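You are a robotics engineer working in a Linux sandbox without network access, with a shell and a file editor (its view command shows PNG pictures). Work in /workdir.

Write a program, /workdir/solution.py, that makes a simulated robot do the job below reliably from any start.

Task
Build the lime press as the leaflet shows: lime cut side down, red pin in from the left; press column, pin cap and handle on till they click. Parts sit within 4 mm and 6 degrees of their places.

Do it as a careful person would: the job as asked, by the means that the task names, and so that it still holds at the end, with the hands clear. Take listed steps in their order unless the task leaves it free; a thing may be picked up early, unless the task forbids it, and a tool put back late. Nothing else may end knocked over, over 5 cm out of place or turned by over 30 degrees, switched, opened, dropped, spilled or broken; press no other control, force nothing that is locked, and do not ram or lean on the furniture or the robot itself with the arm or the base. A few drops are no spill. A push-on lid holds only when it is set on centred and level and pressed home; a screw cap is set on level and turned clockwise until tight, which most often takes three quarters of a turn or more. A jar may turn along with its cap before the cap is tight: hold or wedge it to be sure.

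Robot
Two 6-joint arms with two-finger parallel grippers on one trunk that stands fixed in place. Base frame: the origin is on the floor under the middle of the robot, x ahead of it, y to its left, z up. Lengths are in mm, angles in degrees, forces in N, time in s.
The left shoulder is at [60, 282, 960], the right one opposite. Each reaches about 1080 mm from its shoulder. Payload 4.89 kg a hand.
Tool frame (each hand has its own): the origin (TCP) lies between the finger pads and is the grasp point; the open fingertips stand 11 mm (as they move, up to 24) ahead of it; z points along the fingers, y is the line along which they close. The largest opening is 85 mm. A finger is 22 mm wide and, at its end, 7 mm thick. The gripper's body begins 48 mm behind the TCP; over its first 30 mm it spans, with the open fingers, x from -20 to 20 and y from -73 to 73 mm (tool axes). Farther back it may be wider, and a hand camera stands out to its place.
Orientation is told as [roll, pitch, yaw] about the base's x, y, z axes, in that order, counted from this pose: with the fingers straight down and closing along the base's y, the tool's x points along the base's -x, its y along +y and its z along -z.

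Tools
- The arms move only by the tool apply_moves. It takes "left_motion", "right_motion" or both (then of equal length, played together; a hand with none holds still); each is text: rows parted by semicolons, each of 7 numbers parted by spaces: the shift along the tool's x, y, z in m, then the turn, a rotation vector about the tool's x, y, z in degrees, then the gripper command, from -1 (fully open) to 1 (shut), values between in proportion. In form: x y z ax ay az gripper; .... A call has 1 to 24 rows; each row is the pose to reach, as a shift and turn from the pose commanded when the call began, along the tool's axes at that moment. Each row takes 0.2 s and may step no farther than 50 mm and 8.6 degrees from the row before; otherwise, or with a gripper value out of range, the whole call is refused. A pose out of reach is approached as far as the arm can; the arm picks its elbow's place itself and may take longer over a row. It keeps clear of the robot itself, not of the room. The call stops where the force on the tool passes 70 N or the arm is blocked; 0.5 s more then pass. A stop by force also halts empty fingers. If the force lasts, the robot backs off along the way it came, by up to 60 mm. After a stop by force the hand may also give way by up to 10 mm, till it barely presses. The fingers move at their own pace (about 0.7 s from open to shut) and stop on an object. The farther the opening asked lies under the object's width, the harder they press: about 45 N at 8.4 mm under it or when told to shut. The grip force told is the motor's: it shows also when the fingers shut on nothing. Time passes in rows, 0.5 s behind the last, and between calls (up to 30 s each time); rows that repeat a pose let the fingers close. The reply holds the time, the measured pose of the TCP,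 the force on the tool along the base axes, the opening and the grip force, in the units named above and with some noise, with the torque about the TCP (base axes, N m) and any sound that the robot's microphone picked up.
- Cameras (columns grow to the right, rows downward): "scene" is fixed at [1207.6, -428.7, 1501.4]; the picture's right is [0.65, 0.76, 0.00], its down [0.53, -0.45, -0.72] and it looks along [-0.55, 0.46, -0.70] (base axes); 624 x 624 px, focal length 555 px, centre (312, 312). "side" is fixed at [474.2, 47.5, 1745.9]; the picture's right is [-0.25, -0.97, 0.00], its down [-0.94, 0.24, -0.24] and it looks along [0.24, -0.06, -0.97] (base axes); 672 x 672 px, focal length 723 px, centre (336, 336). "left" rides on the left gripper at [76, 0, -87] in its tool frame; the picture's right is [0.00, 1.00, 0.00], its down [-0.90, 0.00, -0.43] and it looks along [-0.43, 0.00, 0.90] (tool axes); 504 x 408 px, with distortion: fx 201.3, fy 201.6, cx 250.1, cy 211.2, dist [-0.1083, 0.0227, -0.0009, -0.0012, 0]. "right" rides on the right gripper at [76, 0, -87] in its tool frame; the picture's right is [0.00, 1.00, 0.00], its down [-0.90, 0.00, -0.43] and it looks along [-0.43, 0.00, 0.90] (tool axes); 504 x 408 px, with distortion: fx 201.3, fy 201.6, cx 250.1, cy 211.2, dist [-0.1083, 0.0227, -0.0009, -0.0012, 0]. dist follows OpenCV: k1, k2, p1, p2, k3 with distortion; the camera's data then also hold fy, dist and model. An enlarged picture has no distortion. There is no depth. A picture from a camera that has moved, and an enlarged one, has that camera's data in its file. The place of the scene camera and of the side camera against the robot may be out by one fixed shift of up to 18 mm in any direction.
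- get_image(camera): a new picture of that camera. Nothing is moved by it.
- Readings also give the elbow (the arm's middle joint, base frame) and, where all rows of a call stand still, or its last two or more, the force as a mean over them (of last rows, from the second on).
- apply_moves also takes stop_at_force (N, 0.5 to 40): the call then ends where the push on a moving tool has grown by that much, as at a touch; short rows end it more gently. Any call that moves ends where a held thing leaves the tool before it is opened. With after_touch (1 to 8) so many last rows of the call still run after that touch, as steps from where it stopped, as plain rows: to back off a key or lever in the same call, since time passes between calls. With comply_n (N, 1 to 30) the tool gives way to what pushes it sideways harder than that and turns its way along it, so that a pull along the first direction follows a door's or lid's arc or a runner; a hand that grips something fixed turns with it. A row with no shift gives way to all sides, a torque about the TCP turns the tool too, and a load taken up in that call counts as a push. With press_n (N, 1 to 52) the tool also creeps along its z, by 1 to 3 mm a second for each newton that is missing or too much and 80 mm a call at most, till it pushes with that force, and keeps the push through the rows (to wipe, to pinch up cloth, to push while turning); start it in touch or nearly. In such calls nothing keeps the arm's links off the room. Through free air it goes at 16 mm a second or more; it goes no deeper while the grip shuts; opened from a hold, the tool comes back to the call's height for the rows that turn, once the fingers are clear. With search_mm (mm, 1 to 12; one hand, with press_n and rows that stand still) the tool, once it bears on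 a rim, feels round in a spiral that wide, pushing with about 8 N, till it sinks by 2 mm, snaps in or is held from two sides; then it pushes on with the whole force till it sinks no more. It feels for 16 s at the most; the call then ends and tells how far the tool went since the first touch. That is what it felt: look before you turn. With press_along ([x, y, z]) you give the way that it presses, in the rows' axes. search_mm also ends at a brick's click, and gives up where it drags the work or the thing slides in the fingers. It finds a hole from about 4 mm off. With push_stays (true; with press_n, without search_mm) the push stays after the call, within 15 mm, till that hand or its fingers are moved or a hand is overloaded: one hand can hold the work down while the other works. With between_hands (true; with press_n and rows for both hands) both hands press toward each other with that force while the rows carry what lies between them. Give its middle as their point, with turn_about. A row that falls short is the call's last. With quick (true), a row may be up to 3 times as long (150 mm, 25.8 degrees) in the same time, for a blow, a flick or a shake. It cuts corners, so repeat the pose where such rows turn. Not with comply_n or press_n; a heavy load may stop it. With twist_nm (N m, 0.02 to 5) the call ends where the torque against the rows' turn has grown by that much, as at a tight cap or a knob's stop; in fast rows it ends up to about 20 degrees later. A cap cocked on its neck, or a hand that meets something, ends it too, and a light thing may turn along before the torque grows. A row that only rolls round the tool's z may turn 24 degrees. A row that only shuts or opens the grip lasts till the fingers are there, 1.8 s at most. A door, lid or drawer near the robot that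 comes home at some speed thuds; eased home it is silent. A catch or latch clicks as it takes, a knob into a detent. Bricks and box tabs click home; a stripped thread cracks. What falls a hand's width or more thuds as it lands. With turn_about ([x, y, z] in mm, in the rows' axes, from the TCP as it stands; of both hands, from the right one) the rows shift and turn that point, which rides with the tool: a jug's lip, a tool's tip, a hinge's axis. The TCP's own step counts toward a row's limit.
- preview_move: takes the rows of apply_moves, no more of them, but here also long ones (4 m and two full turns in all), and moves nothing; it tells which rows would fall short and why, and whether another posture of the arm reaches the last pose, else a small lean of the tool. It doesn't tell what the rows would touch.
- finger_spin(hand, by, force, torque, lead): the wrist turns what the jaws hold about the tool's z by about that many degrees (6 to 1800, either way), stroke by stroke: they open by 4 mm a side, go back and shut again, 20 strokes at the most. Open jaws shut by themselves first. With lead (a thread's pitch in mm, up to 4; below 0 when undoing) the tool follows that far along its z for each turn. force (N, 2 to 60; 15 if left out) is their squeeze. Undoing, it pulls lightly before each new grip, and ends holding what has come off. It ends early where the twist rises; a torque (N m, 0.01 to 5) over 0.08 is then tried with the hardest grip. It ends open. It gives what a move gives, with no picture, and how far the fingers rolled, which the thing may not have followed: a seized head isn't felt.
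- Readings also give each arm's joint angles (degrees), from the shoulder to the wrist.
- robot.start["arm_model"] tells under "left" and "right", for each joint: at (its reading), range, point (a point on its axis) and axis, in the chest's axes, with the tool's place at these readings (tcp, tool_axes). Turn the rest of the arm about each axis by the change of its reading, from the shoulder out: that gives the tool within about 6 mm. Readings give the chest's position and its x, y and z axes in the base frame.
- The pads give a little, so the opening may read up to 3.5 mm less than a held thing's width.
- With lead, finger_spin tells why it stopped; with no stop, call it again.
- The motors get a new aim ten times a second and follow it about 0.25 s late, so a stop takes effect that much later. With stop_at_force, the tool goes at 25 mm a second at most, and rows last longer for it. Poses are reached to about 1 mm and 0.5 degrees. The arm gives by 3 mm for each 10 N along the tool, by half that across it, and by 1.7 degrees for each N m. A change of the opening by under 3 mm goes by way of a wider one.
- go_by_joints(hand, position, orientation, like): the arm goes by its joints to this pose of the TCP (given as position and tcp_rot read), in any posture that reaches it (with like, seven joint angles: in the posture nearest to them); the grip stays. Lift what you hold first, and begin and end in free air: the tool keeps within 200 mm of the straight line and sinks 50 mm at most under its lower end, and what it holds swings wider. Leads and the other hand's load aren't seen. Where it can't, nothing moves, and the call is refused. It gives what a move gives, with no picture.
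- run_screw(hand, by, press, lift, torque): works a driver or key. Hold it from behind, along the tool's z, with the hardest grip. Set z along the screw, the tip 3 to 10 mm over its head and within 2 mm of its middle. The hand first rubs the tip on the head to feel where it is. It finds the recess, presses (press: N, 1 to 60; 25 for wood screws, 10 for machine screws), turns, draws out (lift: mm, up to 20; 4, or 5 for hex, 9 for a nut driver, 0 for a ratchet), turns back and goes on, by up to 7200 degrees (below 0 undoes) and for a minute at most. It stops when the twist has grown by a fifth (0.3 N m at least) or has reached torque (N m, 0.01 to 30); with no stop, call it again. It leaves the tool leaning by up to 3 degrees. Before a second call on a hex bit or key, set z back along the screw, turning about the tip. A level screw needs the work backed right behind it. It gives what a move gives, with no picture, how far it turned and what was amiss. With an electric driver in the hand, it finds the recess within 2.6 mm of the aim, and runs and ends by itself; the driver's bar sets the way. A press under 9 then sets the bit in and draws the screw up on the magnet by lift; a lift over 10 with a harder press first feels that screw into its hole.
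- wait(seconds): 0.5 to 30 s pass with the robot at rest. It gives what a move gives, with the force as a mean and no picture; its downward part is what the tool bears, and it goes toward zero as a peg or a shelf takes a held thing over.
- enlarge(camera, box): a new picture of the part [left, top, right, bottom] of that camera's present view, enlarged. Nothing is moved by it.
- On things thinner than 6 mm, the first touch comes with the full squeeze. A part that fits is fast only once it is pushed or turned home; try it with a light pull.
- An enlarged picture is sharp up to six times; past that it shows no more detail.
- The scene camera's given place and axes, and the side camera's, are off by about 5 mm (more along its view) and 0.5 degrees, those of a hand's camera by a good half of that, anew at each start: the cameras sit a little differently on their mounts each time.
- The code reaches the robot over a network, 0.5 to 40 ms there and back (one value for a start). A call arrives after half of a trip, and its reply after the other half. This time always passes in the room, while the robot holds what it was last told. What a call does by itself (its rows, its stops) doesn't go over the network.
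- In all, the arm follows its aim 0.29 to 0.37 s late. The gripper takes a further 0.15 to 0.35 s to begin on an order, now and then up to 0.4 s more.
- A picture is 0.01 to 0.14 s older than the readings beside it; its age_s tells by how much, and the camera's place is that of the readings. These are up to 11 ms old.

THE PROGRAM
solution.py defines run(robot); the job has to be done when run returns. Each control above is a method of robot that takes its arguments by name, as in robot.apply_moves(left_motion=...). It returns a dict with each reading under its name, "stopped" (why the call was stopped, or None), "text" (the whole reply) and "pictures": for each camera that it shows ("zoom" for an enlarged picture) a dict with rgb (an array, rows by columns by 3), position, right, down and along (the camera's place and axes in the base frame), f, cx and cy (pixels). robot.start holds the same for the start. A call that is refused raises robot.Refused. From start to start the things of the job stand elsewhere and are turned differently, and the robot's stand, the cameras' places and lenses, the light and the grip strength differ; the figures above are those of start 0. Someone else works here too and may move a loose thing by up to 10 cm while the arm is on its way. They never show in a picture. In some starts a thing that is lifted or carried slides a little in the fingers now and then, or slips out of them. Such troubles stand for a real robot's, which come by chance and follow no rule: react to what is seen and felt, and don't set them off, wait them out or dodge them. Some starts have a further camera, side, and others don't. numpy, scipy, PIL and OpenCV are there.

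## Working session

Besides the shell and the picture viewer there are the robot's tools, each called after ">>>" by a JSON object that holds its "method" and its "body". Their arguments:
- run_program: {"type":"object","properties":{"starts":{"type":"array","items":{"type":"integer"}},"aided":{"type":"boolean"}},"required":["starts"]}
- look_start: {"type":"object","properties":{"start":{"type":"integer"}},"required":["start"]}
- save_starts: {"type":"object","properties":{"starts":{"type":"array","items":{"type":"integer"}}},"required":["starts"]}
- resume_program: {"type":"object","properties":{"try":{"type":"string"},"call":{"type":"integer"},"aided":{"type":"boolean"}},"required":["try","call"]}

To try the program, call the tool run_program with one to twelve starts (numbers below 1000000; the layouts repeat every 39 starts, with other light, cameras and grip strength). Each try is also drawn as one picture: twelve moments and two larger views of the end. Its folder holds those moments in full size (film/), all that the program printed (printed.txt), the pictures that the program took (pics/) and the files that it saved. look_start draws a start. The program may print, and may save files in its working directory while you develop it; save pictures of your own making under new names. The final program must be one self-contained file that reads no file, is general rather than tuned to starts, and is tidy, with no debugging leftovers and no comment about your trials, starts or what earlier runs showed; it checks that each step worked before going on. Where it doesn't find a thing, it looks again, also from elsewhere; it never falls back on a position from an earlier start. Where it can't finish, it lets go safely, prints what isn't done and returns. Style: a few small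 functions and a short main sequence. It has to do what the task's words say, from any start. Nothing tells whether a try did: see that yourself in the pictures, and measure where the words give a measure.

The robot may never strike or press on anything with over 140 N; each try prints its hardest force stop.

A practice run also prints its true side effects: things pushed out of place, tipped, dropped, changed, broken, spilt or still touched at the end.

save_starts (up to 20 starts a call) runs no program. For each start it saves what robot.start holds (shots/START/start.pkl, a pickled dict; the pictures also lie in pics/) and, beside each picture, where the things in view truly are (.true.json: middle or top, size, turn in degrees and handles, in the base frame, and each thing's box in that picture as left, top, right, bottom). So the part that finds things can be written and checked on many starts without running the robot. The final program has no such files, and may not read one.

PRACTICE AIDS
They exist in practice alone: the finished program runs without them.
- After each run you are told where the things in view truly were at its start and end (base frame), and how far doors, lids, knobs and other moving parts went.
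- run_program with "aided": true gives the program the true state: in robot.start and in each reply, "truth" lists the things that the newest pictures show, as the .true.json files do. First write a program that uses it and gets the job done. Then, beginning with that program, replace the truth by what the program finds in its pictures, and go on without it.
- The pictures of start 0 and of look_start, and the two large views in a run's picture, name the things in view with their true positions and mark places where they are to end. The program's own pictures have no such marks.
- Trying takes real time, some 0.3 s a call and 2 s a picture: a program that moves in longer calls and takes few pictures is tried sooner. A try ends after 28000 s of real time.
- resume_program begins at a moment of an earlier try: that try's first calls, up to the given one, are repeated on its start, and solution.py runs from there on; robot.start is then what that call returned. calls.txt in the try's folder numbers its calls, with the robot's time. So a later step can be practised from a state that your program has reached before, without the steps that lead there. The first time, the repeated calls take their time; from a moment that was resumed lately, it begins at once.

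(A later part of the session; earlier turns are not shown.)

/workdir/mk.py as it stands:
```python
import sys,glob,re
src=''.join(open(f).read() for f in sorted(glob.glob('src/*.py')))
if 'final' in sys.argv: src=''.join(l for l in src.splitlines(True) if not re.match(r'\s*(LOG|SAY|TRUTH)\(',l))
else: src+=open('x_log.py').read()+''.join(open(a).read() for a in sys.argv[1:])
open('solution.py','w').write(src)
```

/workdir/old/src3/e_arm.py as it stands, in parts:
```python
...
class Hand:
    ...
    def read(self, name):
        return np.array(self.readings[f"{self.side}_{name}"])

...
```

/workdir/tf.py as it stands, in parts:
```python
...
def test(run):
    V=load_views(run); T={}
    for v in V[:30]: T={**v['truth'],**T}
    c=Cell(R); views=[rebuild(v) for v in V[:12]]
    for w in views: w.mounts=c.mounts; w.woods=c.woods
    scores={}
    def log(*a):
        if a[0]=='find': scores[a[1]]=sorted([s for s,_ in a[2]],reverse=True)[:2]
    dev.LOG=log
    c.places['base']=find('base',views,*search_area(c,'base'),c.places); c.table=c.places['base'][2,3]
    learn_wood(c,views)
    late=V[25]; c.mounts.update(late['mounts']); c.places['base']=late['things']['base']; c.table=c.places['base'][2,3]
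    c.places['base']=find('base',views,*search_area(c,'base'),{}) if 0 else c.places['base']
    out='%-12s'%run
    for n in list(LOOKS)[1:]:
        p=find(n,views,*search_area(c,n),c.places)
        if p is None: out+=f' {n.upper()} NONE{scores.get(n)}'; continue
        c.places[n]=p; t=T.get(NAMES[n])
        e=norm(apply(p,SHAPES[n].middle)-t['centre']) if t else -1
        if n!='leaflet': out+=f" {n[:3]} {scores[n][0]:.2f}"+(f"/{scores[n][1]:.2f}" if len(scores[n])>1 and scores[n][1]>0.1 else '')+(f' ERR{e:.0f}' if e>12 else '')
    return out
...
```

```bash
cd /workdir && cat src/h_plan.py src/i_look.py
```

```text
# ---------------------------------------------------------------- choosing grasps

class Plan(NamedTuple):
    hand: Hand
    grasp: Grasp
    part: np.ndarray  # the twin of the part's pose that the grasp is meant for
    stopover: np.ndarray = None  # the tool's pose in which it sets the part down, unless it takes it to its seat


class Slide(NamedTuple):
    cost: float
    hand: Hand = None
    grasp: Grasp = None
    path: list = ()  # of the base
    degrees: float = 0


def grasps(grip):
    """The grip at each of its yaws and leans; leaning, the fingers' lower corners keep their height."""
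    for yaw, lean in itertools.product(grip.yaws, grip.leans):
        corner = 11 * np.sin(np.radians(lean))
        tip = shift(grip.tip) @ turn(Z, yaw) @ shift(corner, 0, abs(corner))
        yield Grasp(tip @ upright(0, lean) @ shift(0, 0, -fingertip(grip.width)), grip.width)


def awkwardness(cell, hand, pose, gap, rise, obstacles):
    """How bad a pose is to take or leave a part in, coming from that much higher; over 100 where it won't do."""
    tilt, spare = np.degrees(np.arccos(np.clip(-pose[2, 2], -1, 1))), 1 if hand.load else 6
    if tilt > 73 or not (hand.reaches(pose, spare + 3) and hand.reaches(raised(pose, rise), spare)):
        return np.inf
    room = cell.clearances(hand, pose, hand_boxes(gap), obstacles)
    tips, fingers, rest = room[:2].min(), room[2:6].min(), room[6:].min()
    stretch, _, roll = posture(hand.side, pose)
    crowding = np.maximum(0, [4 - tips, 6 - fingers, (20 - rest) / 3]) ** 2 / 4
    strain = (max(0, stretch - 740) / 28) ** 2 + max(0, -SIDES[hand.side] * pose[1, 3] - 80) / 40
    return (tilt / 20) ** 2 + (roll / 120) ** 2 + strain + crowding.sum() + 100 * (room.min() <= 0 or rest < 3)


def seat(cell, name):
    joint = JOINTS[name]
    return cell.places[joint.parent] @ shift(joint.place)


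def is_seated(cell, name):
    miss = min((difference(seat(cell, name) @ twin, cell.places[name]) for twin in twins(name)), key=norm)
    return norm(miss[:3]) < 3.5 and norm(miss[3:] * leeway(name, 1, 1)[3:]) < 5.5


def way_in(cell, name):
    joint = JOINTS[name]
    return cell.places[joint.parent][:3, :3] @ joint.way


def best_twin(cell, hand, name, pose, grasp, rise, obstacles=None):
    """Of the part's poses that equal this one, the least awkward for that grasp: its awkwardness and the pose."""
    obstacles = np.vstack(clouds({**cell.places, name: pose})) if obstacles is None else obstacles
    options = [pose @ twin for twin in twins(name)]
    costs = [awkwardness(cell, hand, option @ grasp.pose, grasp.opening, rise, obstacles) for option in options]
    return min(costs), options[np.argmin(costs)]


def fouls_press(cell, tool, width):
    """Whether the fingers, shut to that width in that pose of the tool, would touch what has been built."""
    built = np.vstack(clouds({name: cell.places[name] for name in cell.built}))
    return box_distances(apply(inv(tool), built), hand_boxes(width)[:4]).min() <= 0


def best_seat(cell, hand, name, grasp):
    joint = JOINTS[name]
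    return best_twin(cell, hand, name, seat(cell, name), grasp, 15 - joint.way[2] * joint.stroke)


def hands_for(cell, name):
    return [cell.hands[side] for side in {"pin": ["left"], "cap": ["right"]}.get(name, SIDES)]


def plan_pick(cell, name):
    """The plan by which one hand takes the part straight to its seat, or None."""
    least, plan = 60, None
    for hand, grasp in itertools.product(hands_for(cell, name), grasps(GRIPS[name])):
        cost, pose = best_twin(cell, hand, name, cell.places[name], grasp, 45)
        if cost < least and not fouls_press(cell, pose @ grasp.pose, grasp.width):
            if (cost := cost + best_seat(cell, hand, name, grasp)[0]) < least:
                least, plan = cost, Plan(hand, grasp, pose)
    LOG("plan", name, plan and (plan.hand.side, round(float(least), 1), round(angle((plan.part @ plan.grasp.pose)[:3, 2], -Z))))
    return plan


def pinches(name):
    """Grasps from all round the part, each with a cost for how little of the pads would touch it."""
    flips = (0,) if name in ROUND_ABOUT else (0, 180)
    for across, width, middles in PINCHES[name]:
        for middle, flip, lean in itertools.product(middles, flips, range(0, 360, 10)):
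            line = frame(Rotation.align_vectors([across], [Y])[0].as_matrix(), middle) @ turn(Z, flip)
            pose = line @ turn(Y, lean) @ shift(0, 0, 6 - fingertip(width))
            x, y, z = apply(inv(pose), SHAPES[name].cloud).T
            proud = abs(y[(abs(x) < 11) & (abs(y) < width / 2 + 10) & (z < fingertip(width))]) - width / 2
            if (proud > -1.5).sum() > 5 and proud.max() < 1.5:
                for cant in (0,) if width > 7 else (0, -12, 12):  # a rim can be pinched a little askew
                    pose = line @ turn(Y, lean) @ turn(X, cant) @ shift(0, 0, 6 - fingertip(width))
                    yield 60 / (proud > -1.5).sum() + 10 * (width < 7) + abs(cant), Grasp(pose, width)


LEANING = np.array([upright(0, lean) @ turn(X, cant) for lean in range(-70, 71, 5) for cant in (0, -40, 40)])


def landings(name, grasp):
    """Poses of the tool that set the part down on the origin, each with a cost for how askew the part is left."""
    axis, parts, ups = ROUND_ABOUT.get(name, Z), LEANING @ inv(grasp.pose), LEANING[:, 2, :3]
    feet = (SHAPES[name].points[::4] @ parts[:, 2, :3].T).min(0) + parts[:, 2, 3]
    falls = np.maximum(0, feet + 4 - (hand_boxes(grasp.opening) * ups[:, None, None]).min(2).sum(2).min(1))
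    tilts = abs(np.degrees(np.arccos((parts[:, 2, :3] @ axis).clip(-1, 1))) - angle(axis, Z))
    costs = 1.3 * tilts + falls / 12 + 8 * np.arccos(-ups[:, 2]) ** 2 + 12 * abs(ups[:, 1])
    costs[falls > (25 if name == "lime" else 3)] = np.inf  # to tip over onto its cut side, the lime has to fall a little
    return [(costs[i], shift(*-apply(parts[i], SHAPES[name].middle)[:2], falls[i] - feet[i]) @ LEANING[i])
            for i in np.argsort(costs)[:5]]


def free_spots(cell, name, standing):
    """The best spots on the table or in a tray to set the part down on, each with a cost."""
    spots, floors = [], KDTree(np.vstack(clouds({n: p for n, p in cell.places.items() if "tray" in n}))[:, :2])
    for x, y in itertools.product(range(-120, 106, 15), range(-400, 401, 20)):
        spot = cell.between_trays() + (x, y, 0)
        room = standing.query(spot[:2])[0]
        stretch = min(posture(hand.side, shift(spot) @ DOWN)[0] for hand in hands_for(cell, name))
        cost = (max(0, 80 - room) + max(0, -60 - x)) / 8 + abs(spot[1]) / 100 + max(0, stretch - 740) / 4
        spots += [(cost, spot + 5 * Z * (floors.query(spot[:2])[0] < 8))] * int(room > 25)
    chosen = []
    for cost, spot in sorted(spots, key=lambda pair: pair[0]):
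        if all(norm(spot - other) > 35 for _, other in chosen):
            chosen.append((cost, spot))
    return chosen[:16]


def plan_relay(cell, name, avoid=np.zeros((0, 3))):
    """The plan that sets the part down on a spot free of things and of those points, nearly as it has to go in."""
    options, least, plan = [], np.inf, None
    everything = np.vstack(clouds(cell.places))
    for spare in (13, 6):
        for (weakness, grasp), hand in itertools.product(pinches(name), cell.hands.values()):
            cost, pose = best_twin(cell, hand, name, cell.places[name], grasp._replace(spare=spare), 45, everything)
            if cost < 40 and not fouls_press(cell, pose @ grasp.pose, grasp.width):
                options += [(cost + weakness + askew, Plan(hand, grasp._replace(spare=spare), pose, landing))
                            for askew, landing in landings(name, grasp)]
        if options:
            break
    obstacles = np.vstack(clouds({other: pose for other, pose in cell.places.items() if other != name}))
    standing = KDTree(np.vstack([obstacles[obstacles[:, 2] > cell.table + 8], avoid])[:, :2])
    spots, outline, front = free_spots(cell, name, standing), SHAPES[name].cloud[::8], ROUND_ABOUT.get(name, X)
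    for cost, (hand, grasp, pose, landing) in sorted(options, key=lambda pair: pair[0])[:300]:
        for tool in (turn(Z, yaw) @ landing for yaw in range(0, 360, 15)):
            part = tool @ inv(grasp.pose)
            turned = angle(part[:3, :3] @ front, seat(cell, name)[:3, :3] @ front) / 10 * (1 - front[2])
            for extra, spot in itertools.takewhile(lambda pair: cost + turned + pair[0] < least, spots):
                if standing.query((apply(part, outline) + spot)[:, :2], distance_upper_bound=8)[0].min() > 8:
                    strain = awkwardness(cell, hand, shift(spot) @ tool, grasp.opening, 40, obstacles)
                    if strain < min(40, least - cost - turned - extra):
                        least, plan = cost + turned + extra + strain, Plan(hand, grasp, pose, shift(spot) @ tool)
    if not plan:
        cell.lose(name)
        raise Trouble(f"no hand can take the {name} as it lies")
    LOG("relay", name, plan.hand.side, round(least), "w", plan.grasp.width, "lean", round(angle((plan.part @ plan.grasp.pose)[:3, 2], -Z)), round(angle(plan.stopover[:3, 2], -Z)), "to", (plan.stopover @ inv(plan.grasp.pose))[:3, 3], "up", (plan.stopover @ inv(plan.grasp.pose))[2, :3])
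    return plan


def plan_push(cell, name, place):
    """The hand and its pose from which to push on a part that is in."""
    options = [(*best_twin(cell, hand, name, place, grasp, 15), hand, grasp)
               for hand, grasp in itertools.product(hands_for(cell, name), grasps(PUSHES[name]))]
    cost, pose, hand, grasp = min(options, key=lambda option: option[0])
    if cost > 100:
        raise Trouble(f"no hand can push on the {name}")
    return hand, pose @ grasp.pose


def faces_robot(base):
    return abs(heading(base[:3, 0])) < 30


def base_path(base, middle, degrees):
    """Poses of the base as it is drawn to that middle and then turned."""
    draw = np.r_[middle - base[:2, 3], 0]
    drawn = [shift(share * draw) @ base for share in np.linspace(0, 1, int(norm(draw) / 8) + 2)]
    return drawn + [drawn[-1] @ turn(Z, a) for a in np.linspace(0, degrees, int(abs(degrees) / 4) + 1)[1:]]


def slide_poses(path, grasp, degrees):
    """The tool's poses that take the base along the path; a wrench has some play before it bites."""
    bite = shift(31, 0, 0) @ turn(Z, 11 * np.sign(degrees)) @ shift(-31, 0, 0)
    return [path[0] @ grasp.pose] + [pose @ bite @ grasp.pose for pose in path] + [path[-1] @ grasp.pose]


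def slide_costs(things, base, ways):
    """How bad each way of sliding the base to each place between the trays is for the things round it."""
    trays = {name: pose for name, pose in things.items() if "tray" in name}
    parts = np.vstack(clouds({name: pose for name, pose in things.items() if name not in trays}))
    rims, (tray_x, tray_y, _) = np.vstack(clouds(trays))[:, :2], np.mean([p[:3, 3] for p in trays.values()], 0)
    outline = np.array([[(-a, -b, 0), (a, b, 20)] for a, b in ((71, 55), (81, 51), (85, 41))])
    for x, (holds, degrees) in itertools.product(np.arange(base[0, 3] + 60, tray_x - 90, -10), ways):
        width, y = max((min(norm(rims - (x, tray_y + dy), axis=1).min(), 100) - abs(dy) / 20, tray_y + dy)
                       for dy in range(-24, 25, 2))
        path = base_path(base, (x, y), degrees)
        room = min(box_distances(apply(inv(pose), parts), outline).min() for pose in path[1::2])
        cost = abs(x - base[0, 3]) / 150 + max(0, x - 800) / 20 + max(0, 12 - room)
        cost += max(0, 96 - width) / 2 * bool(degrees) + 25 * (not faces_robot(path[-1]))
        yield cost, holds, path, degrees


def plan_slide(cell):
    """The slide that comes nearest to bringing the base within easy reach, its front to the robot."""
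    base, best = cell.places["base"], Slide(50)
    things = {name: pose for name, pose in cell.places.items() if name != "base"}
    askew, obstacles = heading(base[:3, 0]), np.vstack(clouds(things))
    ways = [(list(grasps(grip)), sense * (-sense * askew % 360)) for sense, grip in WRENCHES.items()]
    ways.append(([Grasp(shift(-20, 0, 0) @ turn(Z, -askew) @ pose, width) for pose, width, _ in grasps(HOOK)], 0))
    for cost, holds, path, degrees in sorted(slide_costs(things, base, ways), key=lambda option: option[0]):
        for hand, grasp in itertools.product(cell.hands.values(), holds):
            poses = slide_poses(path[::4] + path[-1:], grasp, degrees)
            if cost < best.cost and abs(np.diff([posture(hand.side, pose)[2] for pose in poses])).max() < 90:
                strain = max(awkwardness(cell, hand, pose, grasp.width, 30, obstacles) for pose in poses)
                if cost + strain / 2 < best.cost:
                    best = Slide(cost + strain / 2, hand, grasp, path, degrees)
    LOG("slide", round(best.cost, 1), best.hand and (best.hand.side, best.grasp.width, (best.path[-1] - base)[:2, 3], round(best.degrees)))
    return best


def lane(cell):
    """Points all over the ground that the base needs to be drawn near and turned."""
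    start, end = cell.places["base"][:3, 3], cell.between_trays() - 80 * X
    return np.vstack([middle + lattice(X, Y, 92, 8) for middle in np.linspace(start, end, 6)])


# ---------------------------------------------------------------- looking

SURE = 0.3  # the agreement from which a fit is believed


def survey(cell):
    """Wide views of the table; each survey looks from other places than the one before."""
    ahead, outward = [(0, 190), (40, 290), (-40, 130)][cell.surveys % 3]
    cell.surveys += 1
    views = []
    for x, lean in ((520, 0), (650, 8), (780, 20)):
        for hand in cell.hands.values():
            eye = np.array([x + ahead, outward * SIDES[hand.side], 1150])
            cell.travel(hand, cell.vantage(hand, shift(eye - (upright(0, lean) @ CAMERA)[:3, 3]) @ upright(0, lean)))
        for hand, part in itertools.product(cell.hands.values(), ([0, 15, 309, 265], [195, 15, 504, 265])):
            views.append(cell.view(hand, hand.enlarge(part)))
    for hand in cell.hands.values():
        cell.park(hand)
    return views


def search_area(cell, name):
    """The ranges of x and y in which to look for the thing, and the heights on which it may stand."""
    if "base" not in cell.places:
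        return ((400, 1100), (-300, 300)), [cell.table] if cell.table else range(680, 821, 20)
    x, y, z = cell.places["base"][:3, 3]
    if name == "leaflet":
        return ((x + 80, x + 400), (y - 150, y + 150)), [z]
    if "tray" in name:
        return ((x - 200, x + 200), sorted(y + SIDES[name.split()[0]] * np.array([100, 350]))), [z]
    x, y, _ = cell.between_trays()
    return ((x - 165, x + 280), (y - 520, y + 520)), [z + (5 if name in IN_TRAYS else 2.5)]


def search_for(cell, name, views=()):
    """Find the thing on the table, in these views or else in new ones; tells the views that showed it."""
    cell.places.pop(name, None)
    for fresh in (not views, True, True):
        views = survey(cell) if fresh else views
        pose = find(name, views, *search_area(cell, name), cell.places)
        if pose is not None:
            cell.places[name] = pose
            TRUTH(cell, name)
            return views
    raise Trouble(f"the {name} is nowhere to be seen")


def views_round(cell, spot, points, name):
    """Views of the points from all round that spot, by both hands."""
    views = []
    for hand in cell.hands.values():
        side = SIDES[hand.side]
        cell.park(cell.other(hand))
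        aim = np.array([min(spot[0] - 30, 740), side * max(side * spot[1] + 50, -100), cell.table])
        for yaw, lean in ((0, 25), (-90, 20), (0, -15), (90, 20), (130, 0)):
            camera = upright(side * yaw, lean) @ CAMERA @ turn(X, 12)
            pose = shift(aim - 290 * camera[:3, 2] - camera[:3, 3]) @ upright(side * yaw, lean)
            cell.travel(hand, cell.vantage(hand, raised(pose, max(0, cell.table + 205 - pose[2, 3]))))
            views.append(cell.view(hand, hand.picture(points), name))
    return views


def calibrate(cell):
    """Look at the base from all round, to learn how the cameras sit on the hands and how high the table is."""
    base = cell.places["base"]
    views = views_round(cell, base[:3, 3], apply(base, SHAPES["base"].points), "base")
    reaches = (14, 12, 10, 8, 6, 4, 3, 2, 1.5, 1, 1, 0.7, 0.7, 0.7)
    base, = fit_together([SHAPES["base"]], [base], [(10, 10, 15, 0, 0, 5)], [views], reaches, SIDES)
    LOG("calibrated", cell.mounts, [round(agreement(SHAPES["base"], base, [v]), 2) for v in views])
    if min(agreement(SHAPES["base"], base, [v for v in views if v.camera == side]) for side in SIDES) < 0.4:
        raise Trouble("the cameras' views of the base do not agree")
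    cell.places["base"], cell.table = base, base[2, 3]
    TRUTH(cell, "base")


def learn_wood(cell, views):
    """See what colour each camera gives the wood, where the table is bare beyond the trays."""
    for side, sign in SIDES.items():
        ground = cell.places["base"][:3, 3] + (50, 400 * sign, 0) + lattice(X, Y, 80, 10)[None]
        tints = [sample(v.tints(), v.project(ground))[v.covers(v.project(ground))] for v in views if v.camera == side]
        cell.woods[side] = tuple(np.median(np.vstack(tints), 0)[:2])
    LOG("wood", np.array(list(cell.woods.values())).ravel().round(2).tolist())


def find_wall(cell, views):
    """The y at which the table ends on the right, against the wall."""
    x, y, z = cell.places["right tray"][:3, 3]
    grid = np.stack(np.meshgrid(x + np.arange(-120, 121, 4), y - np.arange(200, 600, 4), [z]), -1)[:, :, 0]
    wood = colour_map(views, "wood", grid, grid.reshape(-1, 3), []).mean(1)
    return grid[np.flatnonzero(wood > 0.4 * wood.max())[-1], 0, 1]


def find_everything(cell):
    views = search_for(cell, "base")
    cell.table = cell.places["base"][2, 3]
    learn_wood(cell, views)
    views = search_for(cell, "leaflet", views)
    calibrate(cell)
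    for name in list(LOOKS)[1:]:
        views = search_for(cell, name, views)
    cell.hands["right"].wall = find_wall(cell, views)
    LOG("wall", cell.hands["right"].wall)


def in_joint(cell, name, views):
    """The best fit of the part, a little askew, on its way into its seat."""
    tilts = [seat(cell, name) @ nudge((0, 0, 0, a, b, 0)) for a in range(-18, 19, 6) for b in range(-18, 19, 6)]
    shifts = np.outer(np.arange(0, JOINTS[name].stroke + 6, 3), -way_in(cell, name))
    return search(SHAPES[name], tilts, views, shifts, 3, leeway(name, 4, 8))


def study(cell, name, pose):
    """Look from all round for the part, however it lies: widely round that pose, and closely if doubt remains."""
    shape = SHAPES[name]
    for reach in (150, 20 + shape.size / 4):
        middle = apply(pose, shape.middle)
        views = views_round(cell, middle, middle + (reach + shape.size / 3) * np.array([X, -X, Y, -Y, Z / 2]), name)
        spot = np.r_[middle[:2], cell.table]
        guesses = [pose, find(name, views, [(v - reach, v + reach) for v in spot[:2]], [cell.table + 2.5], cell.places)]
        guesses += [in_joint(cell, name, views)] if JOINTS[name].parent in cell.built else []
        pose = find_fallen(name, views, spot, reach, cell.places, [guess for guess in guesses if guess is not None])
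        support = agreement(shape, pose, views)
        LOG("studied", name, apply(pose, shape.middle), "up", pose[2, :3], round(support, 2))
        if support < SURE / 2 or support > 1.5 * SURE and name not in (*TELLTALES, "lime"):
            break
    if support > SURE:
        cell.places[name] = pose
        TRUTH(cell, name)
    return support > SURE


def find_again(cell, name):
    """Find a part that has fallen or been moved: round where it was, or else wherever its colour shows."""
    if study(cell, name, cell.last_seen[name]):
        return
    area, (floor,) = search_area(cell, name)
    for _ in range(2):
        for _, poses in itertools.islice(candidates(name, survey(cell), area, floor, cell.places), 2):
            if study(cell, name, poses[0]):
                return
        for other in JOINTS.keys() & cell.places.keys() - set(cell.built):
            if LOOKS[other].colour == LOOKS[name].colour:  # the one may have been taken for the other
                cell.lose(other)
    raise Lost(f"the {name} is nowhere to be seen")


def hover(cell, name, pose, least=45):
    """That pose of the tool, raised till the fingertips are well over the part."""
    top = apply(cell.places[name], SHAPES[name].points)[:, 2].max()
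    return raised(pose, max(least, top + 40 - pose[2, 3]))


def accept(cell, name, pose, views):
    """Take the pose as the thing's place if each view bears it out; else the thing counts as lost."""
    support = [agreement(SHAPES[name], pose, [view]) for view in views]
    LOG("  seen", name, difference(cell.places[name], pose), np.round(support, 2))
    if np.mean(support) > SURE and min(support) > SURE / 2:
        cell.places[name] = pose
        TRUTH(cell, name)
        return True
    cell.lose(name)
    return False


def locate(cell, hand, name, pose):
    """Look closely at a loose thing from round that pose of the hand; tells whether it is there."""
    views, known = cell.two_views(hand, name, pose), cell.places[name]
    spot = (*apply(known, LOOKS[name].heart)[:2], apply(known, SHAPES[name].points)[:, 2].min())
    rests = [] if name in cell.last_seen else resting(name)
    guesses = [known] + [shift(spot) @ turn(Z, heading(known[:3, 0])) @ rest for rest in rests]
    found = search(SHAPES[name], guesses, views, lattice(X, Y, 10, 2), 2, leeway(name, 4, 4))
    return accept(cell, name, found, views)


def confirm(cell, hand, name):
    """A last look before the fingers go down: the thing has to be where it was seen."""
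    shape, known, views = SHAPES[name], cell.places[name], [cell.look(hand, name)]
    found = search(shape, [known], views, lattice(X, Y, 16, 2), 2, leeway(name, (2, 2, 0.3), 0.3))
    LOG("  confirm", name, difference(known, found), round(agreement(shape, found, views), 2))
    if distance(found, known) > 3 or agreement(shape, found, views) < 0.6 * SURE:
        cell.lose(name)
        raise Trouble(f"the {name} is no longer where it was")


def relocate_press(cell, before):
    """Find the base anew; what is built on it has gone along."""
    cell.places = before
    old = before["base"]
    parts = {name: inv(old) @ cell.places.pop(name) for name in cell.built}
    try:
        search_for(cell, "base")
    finally:
        cell.places.update({name: cell.places.get("base", old) @ place for name, place in parts.items()})


def refresh(cell, hand, name, pose):
    """Look at a part of the press from round that pose of the hand, to have its place as this hand sees it."""
    views, before = cell.two_views(hand, name, pose), dict(cell.places)
    spread = leeway(name, 1.5, np.array([0.2, 3 if name == "lever" else 0.2, 1]))
    if not accept(cell, name, fit(SHAPES[name], before[name], views, spread), views):
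        relocate_press(cell, before)
        raise Trouble(f"the {name} was not where it had been")


def pinch_point(hand):
    """The tool's axes, set in the middle of where the pads touch the load."""
    points = apply(hand.hold, SHAPES[hand.load].cloud)
    points = points[(abs(points[:, 0]) < 13) & (points[:, 2] < fingertip(hand.gap) + 2)]
    if not len(points):
        raise Trouble(f"the {hand.load} has slid out from between the pads")
    return hand.pose @ shift(points[abs(points[:, 1]) > abs(points[:, 1]).max() - 1.5].mean(0) * (1, 0, 1))


def gauge(cell, hand):
    """See how the load sits in the hand that has just taken it."""
    shape, tool, views = SHAPES[hand.load], hand.pose, [cell.look(hand, hand.load)]
    shifts = lattice(tool[:3, 0], tool[:3, 1], 1.5, 0.5)
    held = search(shape, [tool @ hand.hold], views, shifts, 1, leeway(hand.load, 0.7, 0.5))
    LOG("  gauged", hand.load, difference(tool, held @ inv(hand.hold)), round(agreement(shape, held, views), 2))
    hand.hold, hand.imprint = inv(tool) @ held, Imprint(shape, held, views[0])


def regauge(cell, hand):
    """See whether the load has slid or swung in the hand since."""
    name, shape, pads = hand.load, hand.imprint, pinch_point(hand)
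    views, held = [cell.look(hand, name)], hand.pose @ hand.hold
    kept = fit(shape, held, views, leeway(name, 0.5, 0.5), (1.5, 1, 0.7, 0.7))
    swing = name != "lime"  # whose outline does not show a tilt
    swung = [pads @ turn(Y, a) @ inv(pads) @ held for a in range(-24 * swing, 24 * swing + 1, 3)]
    slid = search(shape, swung, views, np.outer(np.arange(-40, 11), Z), 1.5, leeway(name, 1, 2 * swing))
    support = [agreement(shape, pose, views) for pose in (kept, slid)]
    LOG("  held", name, *[difference(pads, pose @ inv(held) @ pads) for pose in (kept, slid)], np.round(support, 2))
    if max(support) < 0.8 * SURE:
        raise Trouble(f"the {name} is not seen in the hand")
    hand.hold = inv(hand.pose) @ (slid if support[1] > support[0] + 0.06 else kept)
```

```bash
cd /workdir && cat src/j_steps.py x_log.py sv.py
```

```text
# ---------------------------------------------------------------- the steps

ATTEMPTS = 5


def grab(cell, hand, name, grasp):
    """Come down on the part and shut the fingers on it."""
    goal = cell.places[name] @ grasp.pose
    hand.asked_gap = grasp.opening
    cell.travel(hand, hand.within_reach(hover(cell, name, withdrawn(goal, 40), 5)))
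    confirm(cell, hand, name)
    hand.move(withdrawn(goal, 40), step=20)
    hand.feel(goal, 8)
    SAY(hand, "at", difference(goal, hand.pose))
    if (hand.pose - goal)[2, 3] > 3:
        raise Trouble(f"the fingers met something on their way to the {name}")
    hand.set_gap(SOFT_GAPS.get(name, max(0, grasp.width - 9)))
    SAY(hand, "shut")
    if not hand.grips(name, grasp.width):
        raise Trouble(f"the fingers missed the {name}")
    hold = inv(hand.pose) @ cell.places.pop(name)
    hand.load, hand.hold, hand.width = name, shift(0, inv(grasp.pose)[1, 3] - hold[1, 3], 0) @ hold, grasp.width
    gauge(cell, hand)


def short_of_seat(cell, hand):
    return (seat(cell, hand.load) - hand.pose @ hand.hold)[:3, 3] @ way_in(cell, hand.load)


def draw_out(cell, hand):
    """Draw the load back out of its joint."""
    back = JOINTS[hand.load].stroke + 8 - short_of_seat(cell, hand)
    hand.move(shift(-back * way_in(cell, hand.load)) @ hand.aim, step=8)


def at_seat(cell, hand, name, grasp, back):
    """The tool's pose that holds the part so far back from its seat."""
    cost, pose = best_seat(cell, hand, name, grasp)
    if cost == np.inf:
        raise Trouble(f"the {name} cannot be brought to its place as it is held")
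    return shift(-back * way_in(cell, name)) @ pose @ grasp.pose


def look_at_seat(cell, hand, name, grasp):
    """Look at the part's seat with the hand turned as it will be there."""
    outlook = raised(at_seat(cell, hand, name, grasp, JOINTS[name].stroke), 20)
    behind_fingers = max(0, -(inv(outlook) @ seat(cell, name))[0, 3])
    refresh(cell, hand, JOINTS[name].parent, outlook @ shift(-behind_fingers, 0, 0))


def pick_up(cell, name, planner):
    """Take the part up, after a close look at it and at its seat by the hand that takes it; tells the plan."""
    looked = None
    for _ in range(ATTEMPTS):
        if name not in cell.places:
            find_again(cell, name)
        hand, grasp, cell.places[name], stopover = plan = planner(cell, name) or plan_relay(cell, name)
        if looked == (hand, stopover is None):
            break
        cell.park(cell.other(hand))
        hand.asked_gap = 85
        if stopover is None:
            look_at_seat(cell, hand, name, grasp)
        if locate(cell, hand, name, hover(cell, name, cell.places[name] @ grasp.pose)):
            looked = hand, stopover is None
    else:
        raise Trouble(f"the {name} could not be made out from close by")
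    grab(cell, hand, name, grasp)
    if JOINTS[name].parent in cell.built and distance(plan.part, seat(cell, name)) < JOINTS[name].stroke:
        draw_out(cell, hand)
    else:
        cell.sources[name] = hand.pose @ hand.hold
        hand.move(raised(hand.aim, 25), step=10)
    return plan


def let_go(cell, hand):
    """Open the fingers and rise clear."""
    if hand.load:
        cell.places[hand.load], hand.load = hand.pose @ hand.hold, None
    hand.set_gap(min(85, hand.gap + 11))
    hand.move(hand.within_reach(withdrawn(hand.aim, 25)), cell.vantage(hand, withdrawn(hand.aim, 40)), step=15)


def set_down(cell, hand, goal):
    """Leave the load where that pose of the tool has it; it may tip over, so it has to be found again."""
    name = hand.load
    cell.travel(hand, cell.vantage(hand, raised(goal, 30)))
    hand.feel(raised(goal, -3), 4)
    SAY(hand, "down", difference(goal, hand.pose))
    let_go(cell, hand)
    cell.lose(name)


def fetch(cell, name):
    """The hand that has taken the part up for its seat, after stopovers if need be; None if the part sits there."""
    for _ in range(ATTEMPTS):
        if name not in cell.places:
            find_again(cell, name)
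        if name not in CLICKING and is_seated(cell, name):
            return None
        hand, _, _, stopover = pick_up(cell, name, plan_pick)
        if stopover is None:
            return hand
        set_down(cell, hand, stopover)
    raise Trouble(f"the {name} does not come to lie as it has to")


@contextlib.contextmanager
def touching(cell, name, place):
    """Gives a hand whose fingertips rest on the outer end of a part that is in; draws it off afterwards."""
    (hand, pose), way = plan_push(cell, name, place), way_in(cell, name)
    hand.asked_gap = PUSHES[name].width
    cell.travel(hand, pose)
    hand.feel(shift(20 * way) @ pose, 3)
    SAY(hand, "touching", difference(pose, hand.pose))
    try:
        yield hand
    finally:
        hand.press(way, 1)
        hand.move(shift(-10 * way) @ hand.aim, step=8)


def line_up(cell, hand):
    """Take the load to its joint's mouth, unless it slides in by itself."""
    name, stroke = hand.load, JOINTS[hand.load].stroke
    cell.travel(hand, at_seat(cell, hand, name, hand.grasp, stroke + 10))
    regauge(cell, hand)
    if fouls_press(cell, at_seat(cell, hand, name, hand.grasp, JOINTS[name].fall + 2), hand.gap):
        put_back(cell, hand)
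        raise Trouble(f"the {name} has slid too far into the hand")
    hand.settle(at_seat(cell, hand, name, hand.grasp, min(stroke, short_of_seat(cell, hand))), way_in(cell, name))


def is_home(cell, hand):
    if hand.load in CLICKING:
        return cell.link.clicked
    return -4 < short_of_seat(cell, hand) < 2.5 + JOINTS[hand.load].fall


def feel_round(cell, hand):
    """Under a light push, slide the load round its joint's mouth in a spiral till it sinks."""
    way, start = way_in(cell, hand.load), short_of_seat(cell, hand)
    turns = 3.5 * np.sqrt(np.arange(40))
    spiral = 0.16 * turns[:, None] * np.c_[np.cos(turns), np.sin(turns)] @ np.linalg.svd([way])[2][1:]
    for step in np.diff(spiral, axis=0):
        if start - short_of_seat(cell, hand) < 1.5:
            hand.press(way, 3, aside=step)
            SAY(hand, "round", np.round(inv(seat(cell, hand.load)) @ hand.pose @ hand.hold, 1)[:3, 3])


def push_home(cell, hand, backer=None):
    """Push the load in, no harder than it takes; the backer pushes against it."""
    name, joint, way = hand.load, JOINTS[hand.load], way_in(cell, hand.load)
    short = functools.partial(short_of_seat, cell, hand)

    def press(force):
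        if backer:
            backer.press(-way, max(2, force - 2), push_stays=True)
        hand.press(way, force, short())
        SAY(hand, f"press {force}", np.round(inv(seat(cell, name)) @ hand.pose @ hand.hold, 1)[:3, 3])

    hand.feel(shift((short() + 2) * way) @ hand.aim, 4, step=1.5)
    SAY(hand, "feel", np.round(inv(seat(cell, name)) @ hand.pose @ hand.hold, 1)[:3, 3])
    for force in sorted({min(force, joint.force) for force in (4, 8, 14, 20, 26)}):
        while not is_home(cell, hand) and -4 < (before := short()) < (np.inf if force <= 8 else 5):
            press(force)
            if force == 4 and short() > max(before - 1, 3 + joint.fall, joint.stroke - 7):
                feel_round(cell, hand)
            elif before - short() < max(1, before / 6):
                break
            if before - short() < 1:
                break
    for force in (10, 2) if backer else (2,):
        press(force)
    if not is_home(cell, hand):
        draw_out(cell, hand)
        raise Trouble(f"the {name} did not go home")


def inspect(cell, hand, name):
    """Check by sight that the part sits in its place."""
    views = cell.two_views(hand, name, hand.aim)
    pose = right_way_round(name, fit(SHAPES[name], seat(cell, name), views, leeway(name, 3, 3)), views)
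    if not accept(cell, name, pose, views):
        raise Trouble(f"the {name} is not seen in its place")
    if not is_seated(cell, name):
        cell.lose(name)
        raise Trouble(f"the {name} does not sit right")


def put_back(cell, hand):
    set_down(cell, hand, cell.sources[hand.load] @ inv(hand.hold))


def recover(cell, keep):
    """After trouble: a hand keeps its load if it may and still has it; else it ends open and clear."""
    for hand in cell.hands.values():
        name, hand.load = hand.load, None
        hand.play([hand.aim] * 2)
        if name and hand.grips(name, hand.width):
            hand.load = name
            if not keep or cell.link.popped or best_seat(cell, hand, name, hand.grasp)[0] > 60:
                put_back(cell, hand)
        elif name or not (hand.gap > 20 and hand.asked_gap and not cell.blocked(hand, [hand.pose])):
            if name:
                cell.last_seen[name] = hand.pose @ hand.hold
            let_go(cell, hand)


def secure_column(cell):
    """If a catch was heard to let go, draw the column upright by its top and press it home again."""
    if cell.link.popped:
        home, top = seat(cell, "column"), (0, 0, 144)
        hand, pose = plan_push(cell, "column", home)
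        cell.park(cell.other(hand))
        leaning = in_joint(cell, "column", cell.two_views(hand, "column", raised(pose, 20)))
        lean = (apply(leaning, top) - apply(home, top)) * (1, 1, 0)
        LOG("lean", lean)
        with touching(cell, "column", shift(lean) @ home) as hand:
            hand.press(-Z, 4)
            hand.move(shift(-lean) @ hand.aim, step=2)
            hand.press(-Z, JOINTS["column"].force)
            SAY(hand, "secured")
            cell.link.popped = False


def put_in(cell, hand):
    name, cell.link.clicked = hand.load, False
    line_up(cell, hand)
    with touching(cell, "pin", seat(cell, "pin")) if name == "cap" else contextlib.nullcontext() as backer:
        push_home(cell, hand, backer)
        if name in CLICKING:
            cell.built.append(name)
            cell.places[name], hand.load = seat(cell, name), None
    let_go(cell, hand)
    if name not in CLICKING:
        inspect(cell, hand, name)


def add_part(cell, name):
    secure_column(cell)
    if hand := next((hand for hand in cell.hands.values() if hand.load), None):
        cell.park(cell.other(hand))
        look_at_seat(cell, hand, name, hand.grasp)
    if name not in cell.built and (hand := hand or fetch(cell, name)):
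        put_in(cell, hand)
    if name not in cell.built:
        cell.built.append(name)


def clear_lane(cell):
    """Set aside the loose parts that stand in the base's way."""
    ground = lane(cell)
    for name in JOINTS:
        if KDTree(ground[:, :2]).query(apply(cell.places[name], SHAPES[name].cloud)[:, :2])[0].min() < 6:
            hand, _, _, stopover = pick_up(cell, name, functools.partial(plan_relay, avoid=ground))
            set_down(cell, hand, stopover)
            find_again(cell, name)


def slide_base(cell):
    _, hand, grasp, path, degrees = plan_slide(cell)
    if not hand or distance(path[0], path[-1]) < 15 and not degrees:
        return
    cell.park(cell.other(hand))
    refresh(cell, hand, "base", raised(path[0] @ grasp.pose, 70))
    poses = slide_poses(base_path(cell.places["base"], path[-1][:2, 3], degrees), grasp, degrees)
    hand.asked_gap = grasp.width
    cell.travel(hand, raised(poses[0], 35))
    hand.settle(raised(poses[0], 14), Z)
    confirm(cell, hand, "base")
    hand.feel(raised(hand.aim, -14), 4)
    SAY(hand, "in base", difference(poses[0], hand.pose))
    for i in range(0, len(poses), 5):
        if (hand.pose - poses[0])[2, 3] > 3 or hand.link.readings[hand.side + "_ft_force"][2] > 10:
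            break  # a finger is on top of the base
        hand.move(*poses[i:i + 5])
    SAY(hand, "slid", i)
    cell.places["base"] = hand.pose @ inv(grasp.pose)
    hand.move(raised(hand.aim, 40), step=10)
    if not locate(cell, hand, "base", raised(hand.aim, 40)):
        search_for(cell, "base")


def face_front(cell):
    """Where the base stands back to front or far off, slide it so that the hands get at all its joints."""
    if "base" not in cell.places:
        search_for(cell, "base")
    for name in JOINTS.keys() - cell.places.keys():
        find_again(cell, name)
    if not faces_robot(cell.places["base"]) and plan_slide(cell).cost > 15:  # it cannot be turned where it stands
        clear_lane(cell)
        slide_base(cell)
    if not faces_robot(cell.places["base"]) or cell.places["base"][0, 3] > 845:
        slide_base(cell)
    if not faces_robot(cell.places["base"]):
        raise Trouble("the base does not face the robot")


def persist(cell, step, *arguments):
    """Do the step, and again after trouble."""
    for attempt in range(ATTEMPTS):
        try:
            if attempt:
                recover(cell, keep=step is add_part and attempt % 2)
            return step(cell, *arguments)
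        except Trouble as trouble:
            print(f"{step.__name__.replace('_', ' ')}: {trouble}")
    raise Trouble("too many attempts")


def stand_down(cell):
    """Set down what the hands hold and take them clear."""
    for hand in cell.hands.values():
        with contextlib.suppress(Trouble):
            if hand.load:
                put_back(cell, hand)
        with contextlib.suppress(Trouble):
            let_go(cell, hand)
            cell.park(hand)


def run(robot):
    cell = Cell(robot)
    try:
        persist(cell, find_everything)
        persist(cell, face_front)
        for name in JOINTS:
            persist(cell, add_part, name)
        persist(cell, secure_column)
        print("The press is built.")
    except (Trouble, Lost, robot.Refused) as trouble:
        print(f"Stopped: {trouble}. Not done:", ", ".join(name for name in JOINTS if name not in cell.built))
    stand_down(cell)


# ---- development hooks
import pickle, time, traceback
np.set_printoptions(precision=1,suppress=True,linewidth=200)
NAMES={'base':'press base','column':'press column','beaker':'juice beaker','bracket':'ring bracket','funnel':'press funnel','strainer':'press strainer','lime':'key lime half','lever':'press lever','pin':'pivot pin','cap':'pin cap','handle':'lever handle','left tray':'left press parts tray','right tray':'right press parts tray','leaflet':'lime press leaflet'}
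TMAX=1500
DEV={'truth':{},'clock':0,'views':[],'calls':0}
def LOG(*a): print('%4.0f'%DEV['clock'],*[('['+' '.join('%.2f'%v for v in x)+']') if isinstance(x,np.ndarray) and len(x)==2 else x for x in a])
def SAY(h,tag,*a):
    r=h.link.readings; k=h.side
    LOG('  ',tag,k[0],*a,'F',r[k+'_ft_force'],'gap',r[k+'_finger_gap'],(r['stopped'] or '')[:60],[l[:120] for l in r['text'].split('\n') if not l.startswith(('left_','right_','left joints','right joints','chest','clock','stopped in'))] or '','#%d'%DEV['calls'])
def TRUTH(cell,name):
    t=DEV['truth'].get(NAMES[name])
    if t:
        p=cell.places[name]; pts=SHAPES[name].points; c=apply(p,(pts.min(0)+pts.max(0))/2); per=180 if name in('column','right tray','cap','handle') else 360
        a=(heading(p[:3,0] if name not in('pin','cap') else -np.cross(Z,p[:3,1]))-t['yaw']-(-90 if name in('pin','cap') else 90)+per/2)%per-per/2
        LOG('     vs truth',name,c-t['centre'],'' if LOOKS[name].headings==ROUND else round(a),'tilt',t['tilt'])
class Spy:
    def __init__(s,r): s.r=r; s.start=r.start; s.Refused=r.Refused
    def __getattr__(s,n):
        def call(**k):
            out=getattr(s.r,n)(**k); DEV['calls']+=1; DEV['clock']=out.get('clock',DEV['clock']); DEV['truth'].update({t['name']:t for t in out.get('truth',[])})
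            if DEV['clock']>TMAX: raise RuntimeError('dev time cap')
            if n=='apply_moves':
                for l in out['text'].split('\n'):
                    if l.startswith('heard') and l!='heard: snap': LOG('   !',l,'#%d'%DEV['calls'])
                if out['stopped'] and 'left the tool' in out['stopped']:
                    side='left' if '(left' in out['stopped'] else 'right'
                    LOG('   ! DROP at',out[side+'_position'],out[side+'_finger_gap'])
                    if DEV['truth']:
                        old=dict(DEV['truth']); s.r.wait(seconds=2); DEV['calls']+=2
                        for t in s.r.get_image(camera='scene').get('truth',[]):
                            DEV['truth'][t['name']]=t; o=old.get(t['name'])
                            if not o or norm(np.subtract(o['centre'],t['centre']))>1.5 or abs(o['tilt']-t['tilt'])>2: LOG('   ! now',t['name'],t['centre'],'yaw',t['yaw'],'tilt',t['tilt'],'was',o and o['centre'])
                if out['stopped'] and 'as much as was asked' not in out['stopped']: LOG('   !',out['stopped'][:200],'#%d'%DEV['calls'])
            return out
        return call
_view=Cell.view
def _logged_view(self,hand,picture,name=None):
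    DEV['views'].append(dict(side=hand.side,name=name,pic={**picture,'rgb':cv2.imencode('.jpg',picture['rgb'][...,::-1],[1,97])[1]},things=self.things(),load=hand.load,woods=dict(self.woods),mounts={k:v.copy() for k,v in self.mounts.items()},hands={k:(h.pose,h.gap) for k,h in self.hands.items()},clock=DEV['clock'],call=DEV['calls'],truth=dict(DEV['truth'])))
    return _view(self,hand,picture,name)
Cell.view=_logged_view
_run=run
def run(robot):
    import sys,io
    out=sys.stdout; f=open('log.txt','w')
    class Tee:
        def write(s,t):
            f.write(t); f.flush()
            if sys._getframe(1).f_code.co_name!='LOG': out.write(t)
        def flush(s): pass
    sys.stdout=Tee()
    try: _run(Spy(robot))
    except Exception: print(traceback.format_exc()[-1200:])
    finally:
        print('clock %.0f cpu %.0f'%(DEV['clock'],time.process_time())); sys.stdout=out; pickle.dump(DEV['views'],open('views.pkl','wb'))
"""show logged views: sv.py run t0 t1 [scale]"""
import sys
from dev import *
def load_views(run):
    return pickle.load(open(f'/workdir/runs/{run}/views.pkl','rb'))
def rebuild(v,name='same'):
    name=v['name'] if name=='same' else name
    p={**v['pic'],'rgb':cv2.imdecode(v['pic']['rgb'],1)[...,::-1].copy()}
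    view=View(v['side'],p,v['mounts'],v.get('woods',{s:WOOD for s in SIDES}))
    other='left' if v['side']=='right' else 'right'
    bodies=[(hand_shape(round(v['hands'][other][1])),v['hands'][other][0])]+[(SHAPES[n],q) for n,q in v['things'].items() if name and n!=name]
    screens=[apply(q,s.triangles) for s,q in bodies if view.covers(view.project(apply(q,s.cloud))).any()]
    hp,g=v['hands'][v['side']]
    view.screens=np.concatenate([apply(hp,hand_shape(round(g)).triangles[:FINGER_TRIANGLES]),*screens])
    return view
if __name__=='__main__':
    V=load_views(sys.argv[1]); t0,t1=map(float,sys.argv[2:4]); ims=[]
    for i,v in enumerate(V):
        if t0<=v['clock']<=t1:
            view=rebuild(v)
            im=draw(view,[(SHAPES[v['name']],v['things'][v['name']])] if v['name'] else [],k=1)
            a=np.array(im); cv2.putText(a,'%d t=%.0f %s %s'%(i,v['clock'],v['side'],v['name']),(4,14),0,.5,(0,0,255),1)
            ims.append(a)
    cols=int(sys.argv[4]) if len(sys.argv)>4 else 3
    h=max(a.shape[0] for a in ims); w=max(a.shape[1] for a in ims)
    rows=(len(ims)+cols-1)//cols
    M=np.zeros((rows*h,cols*w,3),np.uint8)
    for i,a in enumerate(ims): M[i//cols*h:i//cols*h+a.shape[0],i%cols*w:i%cols*w+a.shape[1]]=a
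    s=min(1,1600/M.shape[1]); M=cv2.resize(M,None,fx=s,fy=s,interpolation=cv2.INTER_AREA)
    Image.fromarray(M).save('v/sv.png'); print(len(ims),M.shape)
```

```bash
cd /workdir && sed -i "s/late=V\[25\]; c.mounts/late=next(v for v in V[25:] if 'base' in v['things']); c.mounts/" tf.py && time python3 tf.py 041_start14 041_start10 038_start2 041_start31 && python3 mk.py && python3 -c "import ast;ast.parse(open('solution.py').read())"
```

```text
041_start14  lef 0.41 rig 0.41 bra 0.39 lev 0.38 lim 0.55 fun 0.32 pin 0.34 han 0.39 bea 0.46/0.19 str 0.35 col 0.24 cap 0.29
041_start10  lef 0.46 rig 0.45 bra 0.46 lev 0.39 lim 0.55 fun 0.47 pin 0.34 han 0.47 bea 0.37/0.12 str 0.36/0.12 col 0.37 cap 0.29
038_start2   lef 0.37 rig 0.43 bra 0.42 lev 0.42 lim 0.57 fun 0.41 pin 0.35 han 0.45 bea 0.36/0.17 str 0.52 col 0.29 cap 0.37
041_start31  lef 0.42 rig 0.46 bra 0.39 lev 0.41 lim 0.55 fun 0.32 pin 0.35 han 0.39/0.16 bea 0.35/0.15 str 0.33 col 0.30 cap 0.28
real	1m33.051s
user	2m15.540s
sys	0m1.979s
```

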